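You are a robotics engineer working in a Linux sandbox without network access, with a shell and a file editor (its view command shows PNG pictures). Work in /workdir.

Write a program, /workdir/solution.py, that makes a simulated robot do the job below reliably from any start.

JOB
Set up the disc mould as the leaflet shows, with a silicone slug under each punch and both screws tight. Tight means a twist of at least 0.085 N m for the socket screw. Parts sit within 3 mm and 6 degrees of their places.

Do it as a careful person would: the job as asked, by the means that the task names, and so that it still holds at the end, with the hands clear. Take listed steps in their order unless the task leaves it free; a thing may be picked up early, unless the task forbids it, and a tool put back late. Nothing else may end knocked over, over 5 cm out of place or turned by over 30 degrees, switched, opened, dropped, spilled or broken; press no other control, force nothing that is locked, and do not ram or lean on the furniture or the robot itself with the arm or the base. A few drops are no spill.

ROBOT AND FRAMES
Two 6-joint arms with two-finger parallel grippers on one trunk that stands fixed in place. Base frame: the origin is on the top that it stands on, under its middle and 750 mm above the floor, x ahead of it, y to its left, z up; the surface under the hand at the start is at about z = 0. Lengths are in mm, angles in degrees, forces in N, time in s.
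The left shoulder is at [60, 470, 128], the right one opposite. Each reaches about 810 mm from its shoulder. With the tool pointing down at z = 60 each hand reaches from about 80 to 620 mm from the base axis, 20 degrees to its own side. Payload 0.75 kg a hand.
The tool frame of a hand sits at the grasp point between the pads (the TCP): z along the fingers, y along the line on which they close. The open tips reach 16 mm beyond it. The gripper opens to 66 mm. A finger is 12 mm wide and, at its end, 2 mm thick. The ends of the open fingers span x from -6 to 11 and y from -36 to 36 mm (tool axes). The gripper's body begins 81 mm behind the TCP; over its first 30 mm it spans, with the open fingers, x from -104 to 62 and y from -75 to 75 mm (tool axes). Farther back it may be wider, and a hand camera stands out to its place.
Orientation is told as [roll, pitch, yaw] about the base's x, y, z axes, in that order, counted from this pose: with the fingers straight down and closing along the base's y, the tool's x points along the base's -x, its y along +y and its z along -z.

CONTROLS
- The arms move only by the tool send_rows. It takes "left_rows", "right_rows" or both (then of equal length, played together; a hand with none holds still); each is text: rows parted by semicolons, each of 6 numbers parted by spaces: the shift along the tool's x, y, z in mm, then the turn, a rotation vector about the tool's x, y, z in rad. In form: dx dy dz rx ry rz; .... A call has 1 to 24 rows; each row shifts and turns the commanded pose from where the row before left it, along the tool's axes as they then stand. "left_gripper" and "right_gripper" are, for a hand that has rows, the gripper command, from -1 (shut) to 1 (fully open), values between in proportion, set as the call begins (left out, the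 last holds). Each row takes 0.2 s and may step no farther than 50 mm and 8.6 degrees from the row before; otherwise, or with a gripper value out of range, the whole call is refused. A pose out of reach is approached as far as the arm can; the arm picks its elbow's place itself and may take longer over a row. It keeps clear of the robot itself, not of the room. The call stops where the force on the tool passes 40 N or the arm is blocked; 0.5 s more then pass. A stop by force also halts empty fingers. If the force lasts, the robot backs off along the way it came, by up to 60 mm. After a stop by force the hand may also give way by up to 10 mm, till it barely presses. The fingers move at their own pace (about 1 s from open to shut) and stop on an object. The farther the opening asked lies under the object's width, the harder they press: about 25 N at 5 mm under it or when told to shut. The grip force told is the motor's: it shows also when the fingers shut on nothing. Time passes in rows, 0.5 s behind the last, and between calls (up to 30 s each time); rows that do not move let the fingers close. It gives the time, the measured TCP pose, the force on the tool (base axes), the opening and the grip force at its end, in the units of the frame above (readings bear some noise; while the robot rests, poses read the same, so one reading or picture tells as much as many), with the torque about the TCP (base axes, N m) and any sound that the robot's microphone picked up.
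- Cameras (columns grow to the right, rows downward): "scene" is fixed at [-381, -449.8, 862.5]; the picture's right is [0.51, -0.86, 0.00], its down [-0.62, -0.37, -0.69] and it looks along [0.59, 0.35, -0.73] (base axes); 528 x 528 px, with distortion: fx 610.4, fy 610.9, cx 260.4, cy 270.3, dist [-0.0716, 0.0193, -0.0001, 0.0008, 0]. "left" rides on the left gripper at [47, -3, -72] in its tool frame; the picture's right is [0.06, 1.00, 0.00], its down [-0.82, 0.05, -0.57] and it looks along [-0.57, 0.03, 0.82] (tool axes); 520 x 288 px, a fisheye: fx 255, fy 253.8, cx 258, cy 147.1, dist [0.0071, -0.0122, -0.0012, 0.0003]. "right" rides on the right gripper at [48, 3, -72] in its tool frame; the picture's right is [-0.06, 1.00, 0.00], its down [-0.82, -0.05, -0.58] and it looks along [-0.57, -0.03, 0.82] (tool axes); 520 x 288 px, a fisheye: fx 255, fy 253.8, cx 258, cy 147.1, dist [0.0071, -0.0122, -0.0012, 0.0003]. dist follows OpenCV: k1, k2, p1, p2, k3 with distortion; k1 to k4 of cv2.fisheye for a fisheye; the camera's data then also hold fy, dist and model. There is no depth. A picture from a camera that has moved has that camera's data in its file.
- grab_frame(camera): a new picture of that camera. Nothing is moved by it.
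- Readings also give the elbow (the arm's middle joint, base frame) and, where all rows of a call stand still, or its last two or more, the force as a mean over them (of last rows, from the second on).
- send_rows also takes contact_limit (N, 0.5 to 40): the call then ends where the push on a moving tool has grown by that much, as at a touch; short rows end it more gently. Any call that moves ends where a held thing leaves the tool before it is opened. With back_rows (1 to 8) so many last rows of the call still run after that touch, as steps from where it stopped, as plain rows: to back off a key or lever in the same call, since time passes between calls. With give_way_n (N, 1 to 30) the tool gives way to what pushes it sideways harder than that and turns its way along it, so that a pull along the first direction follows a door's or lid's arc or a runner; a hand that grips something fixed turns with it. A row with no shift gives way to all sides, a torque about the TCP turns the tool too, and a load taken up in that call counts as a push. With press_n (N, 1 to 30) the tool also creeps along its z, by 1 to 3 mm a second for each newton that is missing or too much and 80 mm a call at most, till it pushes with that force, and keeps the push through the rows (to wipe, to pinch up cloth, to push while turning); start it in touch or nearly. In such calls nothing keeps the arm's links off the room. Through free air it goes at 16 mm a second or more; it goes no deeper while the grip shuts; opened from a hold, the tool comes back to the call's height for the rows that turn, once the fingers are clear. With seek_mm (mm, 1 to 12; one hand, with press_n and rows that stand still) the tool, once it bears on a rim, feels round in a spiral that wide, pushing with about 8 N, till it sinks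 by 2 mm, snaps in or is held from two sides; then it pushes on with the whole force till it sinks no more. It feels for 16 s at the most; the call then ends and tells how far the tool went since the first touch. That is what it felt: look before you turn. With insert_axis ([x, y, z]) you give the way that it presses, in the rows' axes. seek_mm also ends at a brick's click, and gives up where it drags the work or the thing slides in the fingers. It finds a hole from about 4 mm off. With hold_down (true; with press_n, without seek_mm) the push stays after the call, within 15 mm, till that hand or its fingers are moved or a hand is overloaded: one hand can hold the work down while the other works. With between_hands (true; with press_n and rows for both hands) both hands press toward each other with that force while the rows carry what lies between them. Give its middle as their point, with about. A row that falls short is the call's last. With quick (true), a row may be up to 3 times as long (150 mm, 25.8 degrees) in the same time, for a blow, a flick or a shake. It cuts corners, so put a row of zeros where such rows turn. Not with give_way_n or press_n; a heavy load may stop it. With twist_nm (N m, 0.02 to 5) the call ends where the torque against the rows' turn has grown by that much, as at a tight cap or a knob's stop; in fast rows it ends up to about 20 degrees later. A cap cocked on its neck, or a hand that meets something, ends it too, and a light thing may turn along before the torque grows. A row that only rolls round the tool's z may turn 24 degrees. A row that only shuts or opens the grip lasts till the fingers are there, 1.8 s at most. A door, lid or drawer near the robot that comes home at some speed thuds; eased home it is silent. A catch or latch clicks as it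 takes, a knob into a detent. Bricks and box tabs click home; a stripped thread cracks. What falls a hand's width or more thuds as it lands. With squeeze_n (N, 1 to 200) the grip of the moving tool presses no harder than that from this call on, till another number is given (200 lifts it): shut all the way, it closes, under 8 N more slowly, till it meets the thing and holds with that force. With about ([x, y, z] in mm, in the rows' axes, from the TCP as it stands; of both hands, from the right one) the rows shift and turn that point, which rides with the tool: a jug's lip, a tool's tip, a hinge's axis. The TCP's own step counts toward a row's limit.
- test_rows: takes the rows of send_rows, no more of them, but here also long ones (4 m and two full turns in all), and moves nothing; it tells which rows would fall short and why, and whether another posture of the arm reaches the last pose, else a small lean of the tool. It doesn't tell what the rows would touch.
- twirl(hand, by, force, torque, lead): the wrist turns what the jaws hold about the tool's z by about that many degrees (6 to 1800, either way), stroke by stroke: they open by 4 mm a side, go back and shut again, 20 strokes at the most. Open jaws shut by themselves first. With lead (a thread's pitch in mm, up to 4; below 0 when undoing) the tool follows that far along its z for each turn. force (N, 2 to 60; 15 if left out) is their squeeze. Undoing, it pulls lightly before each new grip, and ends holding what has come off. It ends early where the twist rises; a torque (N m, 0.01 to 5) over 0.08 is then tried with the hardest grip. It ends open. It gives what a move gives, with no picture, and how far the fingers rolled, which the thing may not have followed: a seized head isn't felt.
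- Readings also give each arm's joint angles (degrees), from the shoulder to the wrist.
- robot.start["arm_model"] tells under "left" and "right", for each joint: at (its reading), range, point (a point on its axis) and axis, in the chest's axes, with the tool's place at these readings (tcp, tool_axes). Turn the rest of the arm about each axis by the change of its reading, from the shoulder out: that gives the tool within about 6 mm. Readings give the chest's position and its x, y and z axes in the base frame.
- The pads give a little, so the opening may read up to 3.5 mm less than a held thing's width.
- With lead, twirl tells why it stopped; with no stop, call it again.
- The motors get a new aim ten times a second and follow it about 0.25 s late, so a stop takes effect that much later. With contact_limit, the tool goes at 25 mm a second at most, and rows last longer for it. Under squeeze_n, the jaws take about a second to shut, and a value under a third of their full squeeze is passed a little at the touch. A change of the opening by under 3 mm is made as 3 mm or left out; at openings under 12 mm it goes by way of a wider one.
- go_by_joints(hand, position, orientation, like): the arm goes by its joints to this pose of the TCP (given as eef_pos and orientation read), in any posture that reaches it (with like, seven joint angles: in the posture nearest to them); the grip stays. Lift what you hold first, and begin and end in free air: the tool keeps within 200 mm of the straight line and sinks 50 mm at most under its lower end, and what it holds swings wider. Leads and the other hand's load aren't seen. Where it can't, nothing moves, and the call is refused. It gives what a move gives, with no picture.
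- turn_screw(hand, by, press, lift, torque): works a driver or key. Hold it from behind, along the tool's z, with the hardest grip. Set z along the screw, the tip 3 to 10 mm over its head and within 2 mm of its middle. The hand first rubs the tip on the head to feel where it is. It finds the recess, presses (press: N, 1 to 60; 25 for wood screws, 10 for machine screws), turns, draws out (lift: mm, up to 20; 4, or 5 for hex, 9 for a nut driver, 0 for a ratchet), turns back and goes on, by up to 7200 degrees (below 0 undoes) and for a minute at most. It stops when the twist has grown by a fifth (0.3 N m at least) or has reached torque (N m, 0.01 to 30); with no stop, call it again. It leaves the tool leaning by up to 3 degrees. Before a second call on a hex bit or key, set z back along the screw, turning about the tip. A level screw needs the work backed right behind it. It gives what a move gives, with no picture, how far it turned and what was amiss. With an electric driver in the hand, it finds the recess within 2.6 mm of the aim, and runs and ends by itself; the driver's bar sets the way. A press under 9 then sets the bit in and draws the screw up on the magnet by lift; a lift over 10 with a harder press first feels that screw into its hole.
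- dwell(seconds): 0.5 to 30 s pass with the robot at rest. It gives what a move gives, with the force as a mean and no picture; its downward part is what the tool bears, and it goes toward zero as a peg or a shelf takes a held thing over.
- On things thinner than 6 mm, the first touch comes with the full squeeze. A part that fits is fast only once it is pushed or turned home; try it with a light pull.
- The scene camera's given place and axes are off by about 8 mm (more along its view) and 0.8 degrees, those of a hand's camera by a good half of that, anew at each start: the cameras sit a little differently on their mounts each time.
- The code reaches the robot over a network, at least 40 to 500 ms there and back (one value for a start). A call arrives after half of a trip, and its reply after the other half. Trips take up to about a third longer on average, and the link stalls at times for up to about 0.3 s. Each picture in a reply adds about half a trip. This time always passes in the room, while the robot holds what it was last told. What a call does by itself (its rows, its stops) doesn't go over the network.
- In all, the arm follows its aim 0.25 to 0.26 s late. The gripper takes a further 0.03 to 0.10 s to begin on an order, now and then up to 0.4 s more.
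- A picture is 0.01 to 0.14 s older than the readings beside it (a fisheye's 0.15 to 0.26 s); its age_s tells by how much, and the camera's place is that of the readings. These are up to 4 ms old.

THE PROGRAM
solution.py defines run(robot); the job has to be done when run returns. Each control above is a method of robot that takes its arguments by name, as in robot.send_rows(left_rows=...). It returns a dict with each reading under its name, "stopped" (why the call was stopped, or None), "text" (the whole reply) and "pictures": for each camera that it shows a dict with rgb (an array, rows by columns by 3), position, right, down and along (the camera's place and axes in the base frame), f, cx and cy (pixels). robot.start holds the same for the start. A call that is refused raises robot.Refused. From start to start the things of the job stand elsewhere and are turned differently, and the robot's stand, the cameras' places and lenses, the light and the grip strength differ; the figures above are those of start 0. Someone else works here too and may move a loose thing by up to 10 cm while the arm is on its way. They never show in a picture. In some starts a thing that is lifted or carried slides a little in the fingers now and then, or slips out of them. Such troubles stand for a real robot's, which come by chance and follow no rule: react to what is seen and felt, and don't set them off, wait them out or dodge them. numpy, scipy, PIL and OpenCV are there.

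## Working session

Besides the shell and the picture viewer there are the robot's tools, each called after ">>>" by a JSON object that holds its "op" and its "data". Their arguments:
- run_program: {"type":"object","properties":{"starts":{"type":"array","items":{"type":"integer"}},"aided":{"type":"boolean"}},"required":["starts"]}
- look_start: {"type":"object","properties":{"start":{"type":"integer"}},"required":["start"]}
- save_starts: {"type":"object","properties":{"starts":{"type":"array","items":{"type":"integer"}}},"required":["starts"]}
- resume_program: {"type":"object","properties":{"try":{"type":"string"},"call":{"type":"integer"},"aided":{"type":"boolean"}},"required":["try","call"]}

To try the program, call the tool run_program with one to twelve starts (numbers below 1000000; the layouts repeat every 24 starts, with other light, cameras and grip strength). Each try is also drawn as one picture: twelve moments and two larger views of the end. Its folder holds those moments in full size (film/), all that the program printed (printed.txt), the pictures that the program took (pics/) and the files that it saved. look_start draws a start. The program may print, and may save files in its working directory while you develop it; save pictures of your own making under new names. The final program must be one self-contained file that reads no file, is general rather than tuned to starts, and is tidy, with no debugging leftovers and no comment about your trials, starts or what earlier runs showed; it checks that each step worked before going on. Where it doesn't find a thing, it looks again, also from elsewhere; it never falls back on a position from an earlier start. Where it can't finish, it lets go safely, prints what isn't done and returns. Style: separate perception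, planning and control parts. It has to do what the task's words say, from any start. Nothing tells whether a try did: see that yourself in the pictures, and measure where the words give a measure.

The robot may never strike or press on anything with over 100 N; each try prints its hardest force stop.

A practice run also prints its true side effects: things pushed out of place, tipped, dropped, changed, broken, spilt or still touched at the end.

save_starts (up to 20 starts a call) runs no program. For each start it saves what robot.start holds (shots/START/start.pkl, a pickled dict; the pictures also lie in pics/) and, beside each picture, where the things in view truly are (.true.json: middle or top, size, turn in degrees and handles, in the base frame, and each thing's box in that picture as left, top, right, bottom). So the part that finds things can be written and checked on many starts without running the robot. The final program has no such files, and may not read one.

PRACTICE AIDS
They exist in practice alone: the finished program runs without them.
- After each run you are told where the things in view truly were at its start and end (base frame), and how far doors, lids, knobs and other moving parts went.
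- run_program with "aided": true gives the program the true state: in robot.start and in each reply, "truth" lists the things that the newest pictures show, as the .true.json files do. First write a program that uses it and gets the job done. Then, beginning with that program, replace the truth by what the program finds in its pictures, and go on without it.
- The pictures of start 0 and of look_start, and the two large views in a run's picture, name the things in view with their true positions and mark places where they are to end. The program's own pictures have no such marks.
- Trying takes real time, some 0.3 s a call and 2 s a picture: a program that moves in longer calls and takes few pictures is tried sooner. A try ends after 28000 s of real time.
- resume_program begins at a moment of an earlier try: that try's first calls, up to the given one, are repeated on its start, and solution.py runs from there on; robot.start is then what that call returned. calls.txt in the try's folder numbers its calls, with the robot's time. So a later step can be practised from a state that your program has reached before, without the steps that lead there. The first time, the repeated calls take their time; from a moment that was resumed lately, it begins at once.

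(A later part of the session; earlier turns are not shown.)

```bash
cd /workdir; ls; cmp solution.py tmp/final_d.py && echo same; wc -l solution.py src/*; ls runs | tail -30; cat build.sh; ls dev
```

```text
__pycache__
build.sh
dev
pics
runs
shots
solution.py
src
start0
tmp
same
  3202 solution.py
   118 src/00_head.py
   328 src/10_shapes.py
   202 src/20_picture.py
   116 src/22_calib.py
   160 src/24_find.py
   217 src/25_astray.py
   403 src/26_bench.py
    92 src/30_kin.py
    95 src/32_plan.py
   450 src/34_grasp.py
   190 src/50_hand.py
   164 src/52_insert.py
   530 src/60_fitter.py
   159 src/70_job.py
    13 src/90_run.py
  6439 total
050_start143
050_start144
050_start145
050_start146
050_start147
051_start148
051_start149
051_start150
051_start151
051_start152
051_start153
051_start154
051_start155
051_start156
051_start157
051_start158
051_start159
052_start151
053_start151
053_start160
053_start161
053_start162
053_start163
053_start164
053_start165
053_start166
053_start167
053_start168
053_start169
053_start170
#!/bin/bash
# usage: build.sh [dev script]  -> solution.py
cd /workdir
if [ -n "$1" ]; then cat src/[0-8]*.py dev/devlib.py "$1" > solution.py; else cat src/*.py | grep -v '#DEV$' > solution.py; fi
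python -m py_compile solution.py && wc -l solution.py
base0.py
base1.py
base2.py
bol.py
common.py
cover.py
cstat.py
devlib.py
e1.py
e10.py
e11.py
e12.py
e13.py
e14.py
e15.py
e2.py
e20.py
e21.py
e22.py
e23.py
e24.py
e25.py
e26.py
e27.py
e28.py
e29.py
e3.py
e30.py
e31.py
e32.py
e33.py
e4.py
e4lib.py
e5.py
e6.py
e7.py
e8.py
e9.py
fing.py
kin.py
lagview.py
meas.py
off.py
r1.py
r2.py
survey_dev.py
t1.py
t2.py
util.py
vis0.py
```

```bash
cd /workdir; cat src/60_fitter.py
```

```text
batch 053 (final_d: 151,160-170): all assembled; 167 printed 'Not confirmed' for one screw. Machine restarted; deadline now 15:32


# ======================================================================================================
# Control: going about, and looking round
# ======================================================================================================

class Hands:
    """Both hands. One is at work while the other is parked."""

    def __init__(self, robot, bench):
        self.bench = bench
        self.of = {side: Hand(robot, side, bench.calibration) for side in SIDES}
        self.at_work = None

    @property
    def carrier(self):
        """The hand that holds a part, if one does."""
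        return next((hand for hand in self.of.values() if hand.held), None)

    def use(self, side):
        """The hand of this side, with the other one out of its way."""
        if self.at_work and self.at_work.side != side:
            self.park()
        self.at_work = self.of[side]
        return self.at_work

    def space(self, obstacles):
        return Space(self.at_work.side, [*self.bench.things(), *obstacles], self.at_work.opening, self.at_work.held)

    def travel(self, tool, obstacles=()):
        hand = self.at_work
        path = self.space(obstacles).path(hand.arm.joints(hand.tool), hand.arm.joints(tool))
        hand.swing(*[hand.calibration.joints(hand.side, hand.arm.tool(joints)) for joints in path])

    def park(self, obstacles=()):
        if self.at_work:
            self.travel(self.at_work.arm.tool(PARK), obstacles)
            self.at_work = None

    def withdraw(self):
        """Backs the hand at work away from a trouble, and notes where it has lost a part."""
        hand = self.at_work
        if hand is None:
            return
        hand.relax()
        if hand.held and hand.opening < 2:
            hand.held, self.bench.missed_at = None, carry(hand.tool, PINCH)
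        if not hand.held and hand.squeeze > 5:
            hand.set_opening(hand.opening + 14)
        hand.rise(np.clip(150 - hand.tool[2, 3], 0, 45))

    def free(self, tools, least_gap, obstacles=()):
        """Those of these poses at which the hand at work has room."""
        space = self.space(obstacles)
        return [tool for tool in tools if space.postures([tool])[1][0] > least_gap]

    def pictures_from(self, tools, obstacles=()):
        """Yields pictures from those of these poses to which there is a way."""
        for tool in tools:
            try:
                self.travel(tool, obstacles)
            except NoWay:
                continue
            yield self.at_work.look()

    def open_hand(self, side):
        """The hand of this side, with its fingers out of its camera's way."""
        hand = self.use(side)
        if hand.opening < WIDEST_OPENING - 6:
            self.travel(hand.arm.tool(NEAR_VIEW + WAIST * np.clip(hand.joints[0], 20, 90)))
            hand.set_opening(WIDEST_OPENING)
        return hand

    def look_over(self, side, shift=0.0):
        """Pictures of all the bench that one hand can see."""
        arm = self.open_hand(side).arm
        return list(self.pictures_from(self.free([arm.tool(joints + WAIST * shift) for joints in SURVEY[side]], 22)))

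    def look_at(self, place, side=None):
        """Pictures of a place from near by; with the nearer hand, unless one is named."""
        hand = self.open_hand(side or ("left" if place[1] > 0 else "right"))
        free = (next(iter(self.free(tools, 22)), None) for tools in views_of(hand.arm, place))
        return list(self.pictures_from([tool for tool in free if tool is not None][:4]))


def mount_of(start, side):
    """The camera's pose on the gripper as the robot tells it."""
    data = start["pictures"][side]
    axes = Rotation.from_matrix(np.c_[data["right"], data["down"], data["along"]]).as_matrix()
    return inv(read_pose(start, side)) @ pose(data["position"], axes)


class Scout:
    """Takes the hand cameras round until the bench's things are known."""

    def __init__(self, hands, start):
        self.hands, self.bench, self.start = hands, hands.bench, start

    def calibrate(self):
        """Finds the cameras' mounts and the bolster. Returns the pictures that it took, for each side."""
        hands, calibration, pictures = self.hands, self.bench.calibration, {}
        calibration.sightings.clear()
        calibration.mounts.clear()
        for side in SIDES:
            pictures[side] = hands.look_over(side)
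            calibration.set_mount(side, *fit_mount(pictures[side], mount_of(self.start, side)))
            for picture in pictures[side]:
                picture.mask_fingers(calibration.mount(side))
        for shift in (8, -8, None):
            if self.bench.find_mould(pictures["left"] + pictures["right"]):
                return pictures
            for side in SIDES if shift else ():
                pictures[side] += hands.look_over(side, shift)
        raise Trouble("the bolster is not in sight")

    def survey(self):
        """Calibrates the arms and finds everything."""
        bench = self.bench
        for hand in self.hands.of.values():
            if hand is not self.hands.at_work:
                hand.swing(PARK)
        pictures = self.calibrate()
        bench.find_rack(pictures["right"])
        bench.find_leaflet(pictures["left"] + pictures["right"])
        for side in SIDES[::-1]:
            close = self.hands.look_at(bench.mould.place, side)
            bench.learn_from(bench.mould, close + pictures[side])
            pictures[side] += close
        if bench.rack:
            bench.learn_from(bench.rack, pictures["right"])
        for shape in (RETAINER, PRESS_PLATE):
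            bench.find_spares(shape, 1, pictures["left"])
            for plate in bench.spares(shape):
                bench.learn_from(plate, pictures["left"])
< truncated lines 193-295 >
...    self.random = np.random.default_rng(0)

    def take(self, seat, parts, look=True):
        """Takes one of these parts for a seat and lifts it."""
        self.grip(seat, parts, look)
        self.hands.at_work.rise(LIFT)

    def grip(self, seat, parts, look=True):
        """Shuts the fingers on one of these parts. Returns the pose at which it was seen."""
        bench, shape = self.bench, seat.shape
        grasp = Route(bench, seat, self.failed_grasps).grasp(parts)
        self.failed_grasps.append(grasp)
        hand, part, width = self.hands.use(grasp.side), grasp.part, grasp.grip.width
        seen, over = bench.pose_of(part), overhang(shape, inv(grasp.grip.tool))
        look = look and not grasp.is_blind(bench)
        note(' take', shape.name, grasp.side, grasp.grip.lean, grasp.spin, width, grasp.opening, 'look' * look, seen[:3, 3], round(tilt_of(seen)))  #DEV
        hand.set_opening(grasp.opening)
        self.hands.travel(drawn_back(grasp.tool(seen), over + HOVER))
        if look:
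            seen = bench.see_spare(hand.look(), part)
        if look and seen is not None:
            hand.slide(drawn_back(grasp.tool(seen), over + 6))
            seen = bench.see_spare(hand.look(), part, seen)
        if seen is None:
            bench.refute(part)
            raise Absent(f"the {shape.name} is not where it was")
        tool, frame = grasp.tool(seen), grasp.frame(seen)
        hand.slide(tool, 6)
        weights = (1, 1, 0.45 if lies(tilt_of(seen)) else 1)   # around a lying part the bench may stop the tips early
        if all(hand.home_in(carry(tool, PINCH), weights) > tolerance for tolerance in (3.0, 3.5)):
            raise Trouble(f"the fingers do not get to the {shape.name}")
        hand.set_opening(0)
        note('  shut', hand.opening, hand.squeeze, carry(hand.tool, PINCH) - carry(tool, PINCH))  #DEV
        if not hand.grips(width):
            bench.refute(part)
            raise Absent(f"the fingers have missed the {shape.name}")
        bench.forget(part)
        self.failed_grasps.remove(grasp)
        miss = (carry(tool, PINCH) - carry(hand.tool, PINCH)) * weights @ hand.tool[:3, :3]
        hand.held = Held(shape, shifted(inv(tool) @ frame, miss * (1, 0, 1)), width)
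        return seen

    def see_held(self, picture):
        hand = self.hands.at_work
        if hand.opening < 2:
            raise Trouble(f"the {hand.held.shape.name} has slipped out")
        if self.bench.see_held(picture, hand.held) < 0.35 or not hand.grips(hand.held.width):
            raise Askew(f"the {hand.held.shape.name} lies askew in the hand")

    def see_hole(self, seat, guess=None):
        """Looks at the held part and at the mould. Returns the mould's pose as it suits this seat, or the guess."""
        bench, hand = self.bench, self.hands.at_work
        picture = hand.look()
        self.see_held(picture)
        blockers = [hand.held.seen_from(bench.calibration.mount(hand.side))]
        seen = bench.see_holder(picture, bench.mould, blockers, guess)
        if seen is None:
            return guess
        hole = seat.at(seat.rim)[:3, 3]
        rim = carry(seen, hole)
        for member in bench.mould.members:
            if seat.opens_in(member):
                fit = bench.see_member(picture, seen, member, blockers)
                note('  target %.2f %.2f' % (fit.score, fit.seen), carry(fit.pose @ inv(member.pose), hole) - hole)  #DEV
                rim = carry(seen @ fit.pose @ inv(member.pose), hole)
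        level = upright(seen)
        return shifted(level, rim - carry(level, hole))

    def beside(self, tool):
        """A pose next to this one, which shows what the held part hides."""
        options = [shifted(tool, tool[:3, 1] * shift) for shift in (-52, 52)]
        return options[np.argmax(self.hands.space(()).postures(options)[1])]

    def find_hole(self, seat, over):
        """The mould's pose, seen from the tool's pose over a seat or, where that shows too little, from beside it."""
        first = self.beside(over) if isinstance(seat.shape, Block) else over
        self.was_at_seat = True
        for tool in (first, *self.hands.free([self.beside(shifted(over, UP * HOVER))], 5)):
            self.hands.travel(tool)
            mould = self.see_hole(seat)
            if mould is not None:
                return mould
        raise MouldMoved("the mould is not where it was")

    def bring_in(self, seat):
        """Carries the held part to its seat and feels it into the hole. Returns the probe and the mould's pose."""
        bench, hand = self.bench, self.hands.use(self.hands.carrier.side)
        picture, held = hand.look(), hand.held
        self.see_held(picture)
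        if isinstance(seat.shape, Block) and bench.is_overturned(picture, held):
            raise Overturned(f"the {seat.shape.name} is upside down")
        planned = held.pose
        cost, spin = plan_seating(bench, hand.side, seat, planned, held.width, short=1.4)
        if not np.isfinite(cost):
            raise Askew(f"this grasp of the {seat.shape.name} does not suit its seat")

        def part_over(mould, gap):
            if tilt_of(inv(planned) @ held.pose) > 10:
                raise Trouble(f"the {seat.shape.name} has turned in the fingers")
            return mould @ seat.at(seat.rim + gap) @ flat_pose(0, 0, spin)

        mould = self.find_hole(seat, part_over(bench.mould.pose, HOVER) @ inv(held.pose))
        over = part_over(mould, HOVER) @ inv(held.pose)
        if norm(pose_gap(over, hand.tool)[:3]) > HOVER:
            hand.slide(over)
        probe = Probe(hand)
        for aim in self.AIMS:
            hand.slide(part_over(mould, 10) @ inv(held.pose), 8)
            mould = self.see_hole(seat, mould)
            note('  peck', aim, pose_gap(probe.pose, part_over(mould, 0)) * DEG)  #DEV
            if abs(probe.height - mould[2, 3] - seat.rim - 10) > 5 or tilt_of(probe.pose) > 1.2:
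                hand.slide(part_over(mould, 10) @ inv(held.pose), 8)
            if probe.enter(shifted(part_over(mould, 0), (*aim, 0))):
                return probe, mould
            probe.back_off()
        raise Askew(f"the {seat.shape.name} does not go in")

    def set_in(self, seat):
        """Sets the held part into its seat and lets go. Tells whether it was felt to go home."""
        probe, mould = self.bring_in(seat)
        bottom = carry(mould, (*seat.place, seat.home + seat.fall))
        tolerance, aim = 3.5 if seat.shape is SCREW else 1.5, bottom[2] - {PUNCH: 6, SCREW: 4}.get(seat.shape, 2)
        probe.sink(aim)
        for radius in (2.0, 4.0, 4.0):
            if probe.height > bottom[2] + tolerance:
                probe.wiggle(radius, 1.0 if isinstance(seat.shape, Block) else 4.0)
                probe.sink(aim)
        if seat.shape is PILLAR and probe.height > bottom[2] + tolerance + 0.5:
            probe.work_in(bottom[2] + 0.5)
        for _ in range(2):
            if probe.height > bottom[2] + (1.2 if seat.shape is SCREW else 4.0):
                probe.centre(bottom)
                probe.sink(aim)
        note('  sunk to %.1f' % (probe.height - mould[2, 3]))  #DEV
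        if seat.shape is PUNCH and probe.height < bottom[2] - 4.5:
            raise NoSlug("there is no slug under the punch")
        if seat.shape is SCREW and probe.height < bottom[2] - 2.3:
            raise Askew("the screw has given way in the fingers")
        felt = probe.height < bottom[2] + tolerance + 1 and probe.hand.grips(probe.held.width)
        if seat.shape is PRESS_PLATE and felt:
            probe.centre(bottom)
        self.let_go()
        return felt

    def shift(self, seat, lying):
        """Moves a plate, which lies at this pose of the mould's frame, to the middle of its seat."""
        seen = self.grip(seat, [Thing(seat.shape, self.bench.mould.pose @ lying)])
        Probe(self.hands.at_work).centre((seen @ inv(lying) @ seat.at(seat.home))[:3, 3])
        self.let_go()

    def let_go(self):
        hand, held = self.hands.at_work, self.hands.at_work.held
        hand.relax()
        hand.set_opening(held.width + HANDLING[held.shape].slack)
        hand.held = None
        hand.rise(overhang(held.shape, held.pose) + HOVER)

    def put_down(self, seat):
        """Puts the held part, which is meant for this seat, on a free place of the bench."""
        hand = self.hands.use(self.hands.carrier.side)
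        rest = Route(self.bench, seat, self.failed_grasps).rest(hand.side, hand.held)
        note(' put down', rest[:3, 3], round(tilt_of(rest)), round(lean_of(hand.held.pose)))  #DEV
        self.hands.travel(shifted(rest, UP * (HOVER + 8)) @ inv(hand.held.pose))
        hand.slide(shifted(rest, UP * 9) @ inv(hand.held.pose), 8)
        probe = Probe(hand)
        probe.sink(rest[2, 3] - 3)
        self.bench.loose.append(Thing(hand.held.shape, on_bench(hand.held.shape, probe.pose)))
        self.let_go()

    def turn_over(self):
        """Passes a plate that is held upside down to the other hand, which takes it from its far face."""
        hands = self.hands
        giver = hands.use(hands.carrier.side)
        taker = hands.of[OTHER_SIDE[giver.side]]
        offer, tool_plate, grip = plan_handover(self.bench, giver.side, giver.held)
        note(' handover', giver.side, carry(offer, PINCH), round(180 - tilt_of(offer)), grip.lean, grip.tool[:3, 3])  #DEV
        hands.travel(offer)
        plate = Thing(giver.held.shape, giver.tool @ tool_plate)
        try:
            hands.at_work = taker
            self.take_offered(plate, grip)
            giver.held = None
        finally:
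            hands.at_work = giver if taker.held else taker
            hands.at_work.set_opening(WIDEST_OPENING)
            hands.at_work.slide(drawn_back(hands.at_work.tool, STAND_OFF), 8)
            hands.park([plate])
            hands.at_work = hands.carrier

    def take_offered(self, plate, grip):
        """Shuts the fingers on a plate that the other hand holds out."""
        hand = self.hands.at_work
        hand.set_opening(WIDEST_OPENING)
        self.hands.travel(drawn_back(plate.pose @ grip.tool, STAND_OFF), [plate])
        for back in (22, 0):
            seen = self.bench.see_offered(hand.look(), plate)
            if seen is None:
                raise Trouble(f"the {plate.shape.name} is not where it is held out")
            plate.pose = seen
            hand.slide(drawn_back(seen @ grip.tool, back), 6)
        miss = hand.home_in(carry(seen @ grip.tool, PINCH))
        note('  taker', miss, step_of(inv(seen @ grip.tool) @ hand.tool) * DEG)  #DEV
        if miss > 3.5:
            raise Trouble(f"the fingers do not get to the {plate.shape.name}")
        hand.set_opening(0)
        if not hand.grips(grip.width):
            raise Trouble(f"the fingers have missed the {plate.shape.name}")
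        hand.held = grip.held(plate.shape)

    def shove(self, part):
        """Pushes a part that lies too near to a wall for any grasp toward open ground, to be found anew there."""
        bench = self.bench
        try:
            side, first, last = plan_shove(bench, part, self.random)
        except Trouble:
            bench.refute(part)
            raise
        hand = self.hands.use(side)
        note(' shove', part.shape.name, side, part.middle, carry(first, PINCH), carry(last, PINCH), round(180 - tilt_of(first)))  #DEV
        hand.set_opening(LOOKING_OPENING)
        self.hands.travel(drawn_back(first, LIFT + 10))
        seen = bench.see_spare(hand.look(), part)
        error = 0 * UP if seen is None else (Thing(part.shape, seen).middle - part.middle) * (1, 1, 0)
        bench.lose(part)
        hand.set_opening(0)
        hand.slide(shifted(first, error), 6)
        hand.slide(shifted(last, error), 3)
        hand.rise(LIFT)

    def see_screw(self, screw):
        """Where the foot of a screw is that stands in the mould. Its known height rises if it is seen to be higher."""
        picture = self.hands.at_work.look()
        mould = self.bench.see_holder(picture, self.bench.mould)
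        if mould is None:
            raise MouldMoved("the mould is not where it was")
        mould = self.bench.see_bolster(picture, mould)
        fit = self.bench.see_member(picture, mould, screw, rise=4.0, tilt=0.4)
        note('  screw %.2f %.2f' % (fit.score, fit.seen), fit.pose[:3, 3] - screw.place, screw.place[2], true_of(Seat(SCREW, screw.place[:2], 0, 0), self.bench))  #DEV
        if fit.score < 0.55:
            return carry(mould, screw.place)
        if fit.pose[2, 3] > screw.place[2] + 1.7:
            screw.place[2] = fit.pose[2, 3]
        return carry(mould, (*fit.pose[:2, 3], screw.place[2]))

    def come_to_screw(self, screw):
        """Brings the better hand over a screw, ready to turn it."""
        mould = self.bench.mould.pose
        side, first, last = plan_strokes(self.bench.things(without=screw), carry(mould, (*screw.place[:2], SCREW_HOME)))
        hand = self.hands.use(side)
        note(' turn', side, first, last)  #DEV
        hand.set_opening(TURNING_OPENING + 6)
        self.hands.travel(turning_pose(carry(mould, screw.place) + UP * HOVER, first))
        return Turner(hand, self.see_screw(screw), first, last)

    def look_again(self, turner, screw):
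        turner.hand.slide(shifted(turner.start, UP * 15), 8)
        turner.foot = self.see_screw(screw)

    def run_down(self, turner, screw, height):
        """Turns a screw until it is seen to be down to a height."""
        for _ in range(4):
            for _ in range(min(int(np.ceil((screw.place[2] - height) / turner.advance)), 5)):
                turner.stroke(Turner.QUICK)
                drop = min(turner.advance, screw.place[2] - SCREW_HOME)
                screw.place[2] -= drop
                turner.foot = turner.foot - UP * drop
            self.look_again(turner, screw)
            if screw.place[2] < height + 0.05:
                return
        raise Trouble("the screw does not go down")

    def start_screw(self, screw):
        turner = self.come_to_screw(screw)
        self.run_down(turner, screw, SCREW_HOME + 3.5)
        turner.hand.rise(HOVER)

    def tighten(self, screw):
        """Runs a screw down and turns on while the fingers slip on its head. Tells whether it was felt to be tight.

        The screw creeps on under the slipping fingers, and the weaker their squeeze, the more strokes that takes.
        """
        turner = self.come_to_screw(screw)
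        self.run_down(turner, screw, SCREW_HOME)
        turner.reaches(self.SNUG_TWIST, 5)
        for count in range(int(np.clip(1.4 * (37 - turner.squeeze), 6, 22))):
            if count % 5 == 0:
                self.look_again(turner, screw)
            turner.stroke(Turner.SLOW)
        tight = turner.reaches(self.TIGHT_TWIST, 4)
        self.look_again(turner, screw)
        if screw.place[2] > SCREW_HOME + 0.05:
            raise Trouble("the screw is not down")
        turner.hand.rise(HOVER)
        return tight
```

```bash
cd /workdir; grep -n "class Turner" -A95 src/52_insert.py; cat src/70_job.py src/90_run.py; grep -n "TWIST" src/*.py
```

```text
111:class Turner:
112-    """Turns a screw with the fingertips, stroke by stroke. The wrist alone moves, so that the arm keeps its height."""
113-
114-    SLOW, QUICK = 8.0, 21.0   # degrees a row
115-
116-    def __init__(self, hand, foot, first, last):
117-        self.hand, self.foot, self.first, self.span = hand, foot, first, first - last
118-        self.squeeze = 0.0
119-
120-    @property
121-    def start(self):
122-        return turning_pose(self.foot, self.first)
123-
124-    @property
125-    def advance(self):
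126-        """How far one stroke takes a free screw down."""
127-        return SCREW_PITCH * self.span / 360
128-
129-    def roll(self, degrees, pace, **options):
130-        """Rolls clockwise around the point between the fingertips. Returns why it was stopped, if it was."""
131-        arm, count = self.hand.arm, int(abs(degrees) / pace) + 1
132-        path = [self.hand.joints]
133-        centre = carry(arm.tool(path[0]), PINCH)
134-        for _ in range(count):
135-            joints = path[-1] + ROLL * arm.sign * degrees / count
136-            point = carry(arm.tool(joints), PINCH)
137-            joints[3:5] += np.linalg.solve(arm.jacobian(joints, point)[:2, 3:5], (centre - point)[:2])
138-            path.append(joints)
139-        return self.hand.turn_joints([*np.diff(path, axis=0), np.zeros(6)], quick=pace > self.SLOW, **options)
140-
141-    def stroke(self, pace, **options):
142-        """Grips the head, rolls, opens and rolls back. Tells whether the twist asked for has ended the roll."""
143-        hand = self.hand
144-        if norm(pose_gap(hand.tool, self.start)[:3]) > 4:
145-            hand.slide(self.start, 5)
146-        hand.regain_step()
147-        if hand.home_in(carry(self.start, PINCH)) > 1.8:
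148-            hand.home_in(carry(self.start, PINCH))
149-        hand.set_opening(0)
150-        gripped, self.squeeze, before = hand.grips(2 * SCREW.radius), hand.squeeze, hand.joints[5]
151-        was = hand.opening, carry(hand.tool, PINCH) - carry(self.start, PINCH)  #DEV
152-        stopped = gripped and self.roll(self.span, pace, **options)
153-        note('  stroke', pace, options, *was, self.squeeze, hand.opening, carry(hand.tool, PINCH) - carry(self.start, PINCH), 'turned %.0f' % abs(hand.joints[5] - before), stopped and stopped[:90])  #DEV
154-        if stopped:
155-            hand.relax()
156-        hand.set_opening(TURNING_OPENING)
157-        if not gripped:
158-            raise Absent("the fingers find no screw's head")
159-        hand.insist(self.roll((before - hand.joints[5]) * hand.arm.sign, self.QUICK))
160-        return "torque grew" in (stopped or "")
161-
162-    def reaches(self, twist, strokes):
163-        """Whether the screw bears this twist, in N m, within so many strokes."""
164-        return any(self.stroke(self.SLOW, twist_nm=twist) for _ in range(strokes))


# ======================================================================================================
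# The job
# ======================================================================================================

SEATS = ([Seat(INSERT, place, 28.0, 10.0) for place in POCKETS[::-1]]
         + [Seat(RETAINER, PLATE_MIDDLE, 49.6, 28.0)]
         + [Seat(SCREW, place, 40.0, 26.0) for place in SCREW_HOLES]
         + [Seat(SLUG, place, 49.6, 30.3, fall=14.5) for place in POCKETS]
         + [Seat(PUNCH, place, 49.6, 41.2) for place in POCKETS]
         + [Seat(PILLAR, place, 40.0, 10.0) for place in PILLAR_HOLES]
         + [Seat(PRESS_PLATE, PLATE_MIDDLE, 89.3, 68.0)]
         + [Seat(THERMOMETER, THERMOMETER_HOLE, 28.0, 10.0)])


@dataclass(frozen=True)
class Step:
    action: str
    seat: Seat = None

    def __str__(self):
        if self.seat is None:
            return f"{self.action} the bench"
        return f"{self.action} the {self.seat.shape.name} at {self.seat.place}"


def leaflet_steps():
    """The steps in the leaflet's order. Both screws are started before either is tightened."""
    steps, screws = [Step("survey")], [seat for seat in SEATS if seat.shape is SCREW]
    for seat in SEATS:
        steps += [Step("set in", seat)] + [Step("start", seat)] * (seat in screws)
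        if seat is screws[-1]:
            steps += [Step("tighten", screw) for screw in screws[::-1]]
    return steps


class Job:
    """Works through the steps, and recovers from their troubles."""

    ATTEMPTS = 14

    def __init__(self, robot):
        self.bench = Bench(Calibration({side: Arm(side) for side in SIDES}))
        self.hands = Hands(robot, self.bench)
        self.scout, self.fitter = Scout(self.hands, robot.start), Fitter(self.hands)
        self.members = {}
        self.done = set()

    @property
    def open_steps(self):
        return [step for step in leaflet_steps() if step not in self.done]

    def set_in(self, seat):
        """Gets a part into its seat and sees that it is home. A part that was lost there is looked for first."""
        fitter, felt = self.fitter, False
        if not self.hands.carrier and not fitter.was_at_seat:
            self.fetch(seat)
        if self.hands.carrier:
            felt = fitter.set_in(seat)
        home, cocked = (True, None) if felt and seat.shape is SCREW else self.scout.inspect(seat, felt)
        fitter.was_at_seat = home or cocked is not None
        if cocked:
            fitter.take(seat, [cocked], look=False)
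        if not home:
            raise Trouble(f"the {seat.shape.name} is not home")
        if seat.shape is PRESS_PLATE:
            self.centre(seat)
        fitter.was_at_seat = False
        self.members[seat] = Thing(seat.shape, seat.at(seat.home))
        self.bench.mould.members.append(self.members[seat])

    def centre(self, seat):
        """The pillars have play, so the plate on them is measured, and shifted if it lies off its place."""
        for tolerance in (1.6, 1.9, 2.2, 2.5):
            lying = self.scout.measure(seat)
            if lying is None or norm(lying[:2, 3] - seat.place) < tolerance:
                return
            self.fitter.shift(seat, lying)
        raise Trouble(f"the {seat.shape.name} lies off its place")

    def fetch(self, seat):
        """Takes a part for a seat; before all others one that has fallen onto the mould, where it is in the way."""
        needed = sum(other.shape is seat.shape and other not in self.members for other in SEATS)
        try:
            self.scout.provide(seat.shape, needed)
        except Absent:
            self.fitter.was_at_seat = True
            raise
        spares = self.bench.spares(seat.shape)
        self.fitter.take(seat, [part for part in spares if self.bench.is_on_mould(part)] or spares)

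    def doubt(self, seat):
        """Takes back that a seat is filled, until a look shows it to be."""
        self.bench.mould.members.remove(self.members.pop(seat))
        self.done -= {step for step in self.done if step.seat is seat}
        self.fitter.was_at_seat = True
        self.bench.missed_at = self.bench.mould.place

    def do(self, step):
        if step.action == "survey":
            self.scout.survey()
        elif step.action == "set in":
            self.set_in(step.seat)
        elif step.action == "start":
            self.fitter.start_screw(self.members[step.seat])
        elif not self.fitter.tighten(self.members[step.seat]):
            print(f"Not confirmed: the screw at {step.seat.place} is down, but the fingers slip short of its twist.")
        self.done.add(step)

    def recover(self, step, trouble):
        self.hands.withdraw()
        if isinstance(trouble, MouldMoved):
            self.scout.search_mould()
        if isinstance(trouble, Overturned) and self.hands.carrier:
            self.fitter.turn_over()
        elif isinstance(trouble, Askew) and self.hands.carrier:
            self.fitter.put_down(step.seat)
        if isinstance(trouble, Cornered):
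            for part in [part for part in self.bench.loose if part.shape is step.seat.shape][-1:]:
                self.fitter.shove(part)
        if isinstance(trouble, NoSlug):
            self.doubt(next(seat for seat in SEATS if seat.shape is SLUG and seat.place == step.seat.place))
        if isinstance(trouble, Absent) and step.action == "start":
            self.doubt(step.seat)

    def work(self):
        failures, trouble = Counter(), None
        while self.open_steps:
            step = self.open_steps[0]
            note('==', step, 'recover' if trouble else '')  #DEV
            checkpoint(self, step, trouble)  #DEV
            try:
                if trouble:
                    self.recover(step, trouble)
                else:
                    self.do(step)
                trouble = None
            except TROUBLES as error:
                note('TROUBLE', type(error).__name__, error, '' if isinstance(error, Trouble) else __import__('traceback').format_exc())  #DEV
                trouble = error
                failures[step] += 1
                if failures[step] >= self.ATTEMPTS:
                    raise

    def stand_down(self):
        """Puts down what a hand still holds, and takes the hands clear."""
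        for _ in range(3):
            try:
                self.hands.withdraw()
                if self.hands.carrier:
                    self.fitter.put_down(self.open_steps[0].seat)
                self.hands.park()
                return
            except TROUBLES as trouble:
                print(f"While taking the hands clear: {trouble}.")
        if self.hands.carrier and self.hands.carrier is self.hands.at_work:
            Probe(self.hands.carrier).sink(0)
            self.fitter.let_go()


def run(robot):
    job = Job(robot)
    try:
        job.work()
    except TROUBLES as trouble:
        print(f"Stopped: {trouble}.")
    try:
        job.stand_down()
    except TROUBLES as trouble:
        print(f"The hands are not clear: {trouble}.")
    print("Not done: " + "; ".join(map(str, job.open_steps)) + "." if job.open_steps else "The mould is set up.")
src/60_fitter.py:231:    SNUG_TWIST, TIGHT_TWIST = 0.06, 0.085
src/60_fitter.py:520:        turner.reaches(self.SNUG_TWIST, 5)
src/60_fitter.py:525:        tight = turner.reaches(self.TIGHT_TWIST, 4)
```

```bash
cd /workdir; ls -la runs/053_start167; wc -l runs/053_start*/calls.txt; tail -n 2 -q runs/053_start*/calls.txt | cut -c1-150; cat dev/e29.py; cat dev/e20.py; nproc
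```

```text
total 1256
drwxr-xr-x   2 agent agent    4096 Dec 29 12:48 .
drwxr-xr-x 251 agent agent   12288 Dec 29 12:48 ..
-rw-r--r--   1 agent agent   37239 Jan  1  1970 calls.txt
-rw-r--r--   1 agent agent 1068218 Jan  1  1970 film.png
-rw-r--r--   1 agent agent     114 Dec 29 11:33 printed.txt
-rw-r--r--   1 agent agent  155562 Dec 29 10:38 solution.py
  1432 runs/053_start151/calls.txt
  1233 runs/053_start160/calls.txt
  1449 runs/053_start161/calls.txt
  1433 runs/053_start162/calls.txt
  1224 runs/053_start163/calls.txt
  1428 runs/053_start164/calls.txt
  1121 runs/053_start165/calls.txt
  1403 runs/053_start166/calls.txt
  1604 runs/053_start167/calls.txt
  1166 runs/053_start168/calls.txt
  1213 runs/053_start169/calls.txt
  1134 runs/053_start170/calls.txt
 15840 total
1431 2393.4 s go_by_joints
1432 2396.5 s send_rows
1232 1915.2 s go_by_joints
1233 1918.8 s send_rows
1448 2432.5 s go_by_joints
1449 2436.4 s send_rows
1432 2071.7 s go_by_joints
1433 2075.2 s send_rows
1223 1536.2 s go_by_joints
1224 1539.8 s send_rows
1427 1992.9 s go_by_joints
1428 1996.5 s send_rows
1120 1600.5 s go_by_joints
1121 1604.4 s send_rows
1402 2006.3 s go_by_joints
1403 2009.5 s send_rows
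1603 2213.4 s go_by_joints
1604 2216.6 s send_rows
1165 1514.9 s go_by_joints
1166 1518.9 s send_rows
1212 1622.2 s go_by_joints
1213 1625.2 s send_rows
1133 1657.0 s go_by_joints
1134 1660.7 s send_rows
class Enough(Exception): pass
def checkpoint(job,step,trouble):
    robot=job.hands.of['left'].robot;k=leaflet_steps().index(step);robot.tag='%d %s'%(k,step)
    if k==9 and not trouble:
        save_state(job,robot,'state9.pkl');open('steps.txt','a').write('%d %s call %d\n'%(k,step,robot.n));raise Enough
def run(robot):
    import traceback
    robot=Spy(robot);job=Job(robot);OUT=[]
    try:
        try: job.work()
        except Enough: pass
        F=job.fitter;bench=job.bench;seat=leaflet_steps()[9].seat;screw=job.members[seat]
        turner=F.come_to_screw(screw);hand=turner.hand;h=hand.side;sign=hand.arm.sign
        def yaw():
            hand.look();t=true_of(seat,bench)
            if not t:
                robot.grab_frame(camera='scene');t=true_of(seat,bench)
            return (t[0][0][0],t[0][2]) if t else None
        def up_yaw():
            hand.slide(shifted(turner.start,UP*15),8);y=yaw();return y
        def squeeze(n): hand.send(np.zeros((1,6)),squeeze_n=n)
        plain=hand.set_opening
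        def opening(o):
            plain(o)
            for _ in range(4):
                if o==0 and (hand.opening>10 or hand.squeeze<2): hand.send(np.zeros((4,6)))
        hand.set_opening=opening
        hand.grips=lambda w:6<hand.opening<11
        def strokes(tag,f,n,every=1,pace=8.0):
            squeeze(f);ys=[]
            for k in range(n):
                turner.stroke(pace)
                if k%every==every-1: F.look_again(turner,screw);screw.place[2]=SCREW_HOME;ys.append(yaw())
            note('G',tag,f,'sq %.1f'%turner.squeeze,ys);return ys
        def ready():
            hand.slide(turner.start,5);hand.regain_step();hand.home_in(carry(turner.start,PINCH))
        def undo(tag,forces):
            y0=up_yaw()
            for f in forces:
                squeeze(f);ready();turner.roll(130,21);hand.set_opening(0);sq=hand.squeeze;turner.roll(-125,8);hand.set_opening(20);y=up_yaw()
                note('G undo',tag,f,'sq %.1f'%sq,y0,'->',y)
                if y and y0 and abs(wrap(y[1]-y0[1]))>50: return
        note('G entry',yaw(),h)
        squeeze(8)
        try: F.run_down(turner,screw,SCREW_HOME)
        except Trouble as e: note('G',e)
        screw.place[2]=SCREW_HOME;F.look_again(turner,screw);note('G down',yaw())
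        for f in (6,10,14,18,22,26,200): strokes('up',f,3)
        for f in (10,18): strokes('again',f,3,3)
        undo('A',(6,10,14,18,22,26,200,200,200))
        dump(robot,out=OUT)
        strokes('full',200,8,2)
        undo('B',(10,14,18,22,26,200,200,200))
        squeeze(200);ready();hand.set_opening(0)
        for k in range(200):
            turner.roll(1.0,8);T=read_pose(hand.reply,h)
            OUT.append((hand.joints[5]*sign,hand.arm.joints(hand.command)[5]*sign,np.dot(hand.reply[h+'_moment'],T[:3,2]),hand.opening,hand.squeeze,hand.reply['clock'],yaw() if k%4==0 else None))
        hand.relax();hand.set_opening(20);turner.roll(-200,21);note('G slow',up_yaw())
        undo('C',(10,14,18,22,26,200,200,200))
        print('ok')
    except Exception: note(traceback.format_exc());print('CRASH')
    finally: dump(robot,out=OUT)
RESUME=None
def checkpoint(job,step,trouble):
    robot=job.hands.of['left'].robot;k=leaflet_steps().index(step);robot.tag='%d %s'%(k,step)
    if not trouble and k not in SAVED:
        SAVED.add(k);save_state(job,robot,'state%d.pkl'%k);open('steps.txt','a').write('%d %s call %d\n'%(k,step,robot.n))
        if k==1: note('cal',[job.bench.calibration.errors[h][:8] for h in SIDES]);note([(t.shape.name[:4],t.place[:2].round().tolist()) for t in job.bench.things()])
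        if k%4==1: finish(job,robot)
    if trouble: print(k,str(trouble)[:44])
SAVED=set()
def finish(job,robot): dump(robot,cal=(job.bench.calibration.errors,job.bench.calibration.mounts),B=job.bench.mould and job.bench.mould.pose)
def run(robot):
    import traceback
    robot=Spy(robot);job=Job(robot)
    try:
        if RESUME:
            job=load_state(robot,'/workdir/runs/%s/state%d.pkl'%RESUME)
        prepare(job,robot)
        try: job.work()
        except Trouble as e: note('END',e);print('END',robot.tag,str(e)[:60])
        job.stand_down();print('open',len(job.open_steps))
    except Exception: note(traceback.format_exc());print('CRASH',robot.tag)
    finally: finish(job,robot)
def prepare(job,robot): pass
2
```

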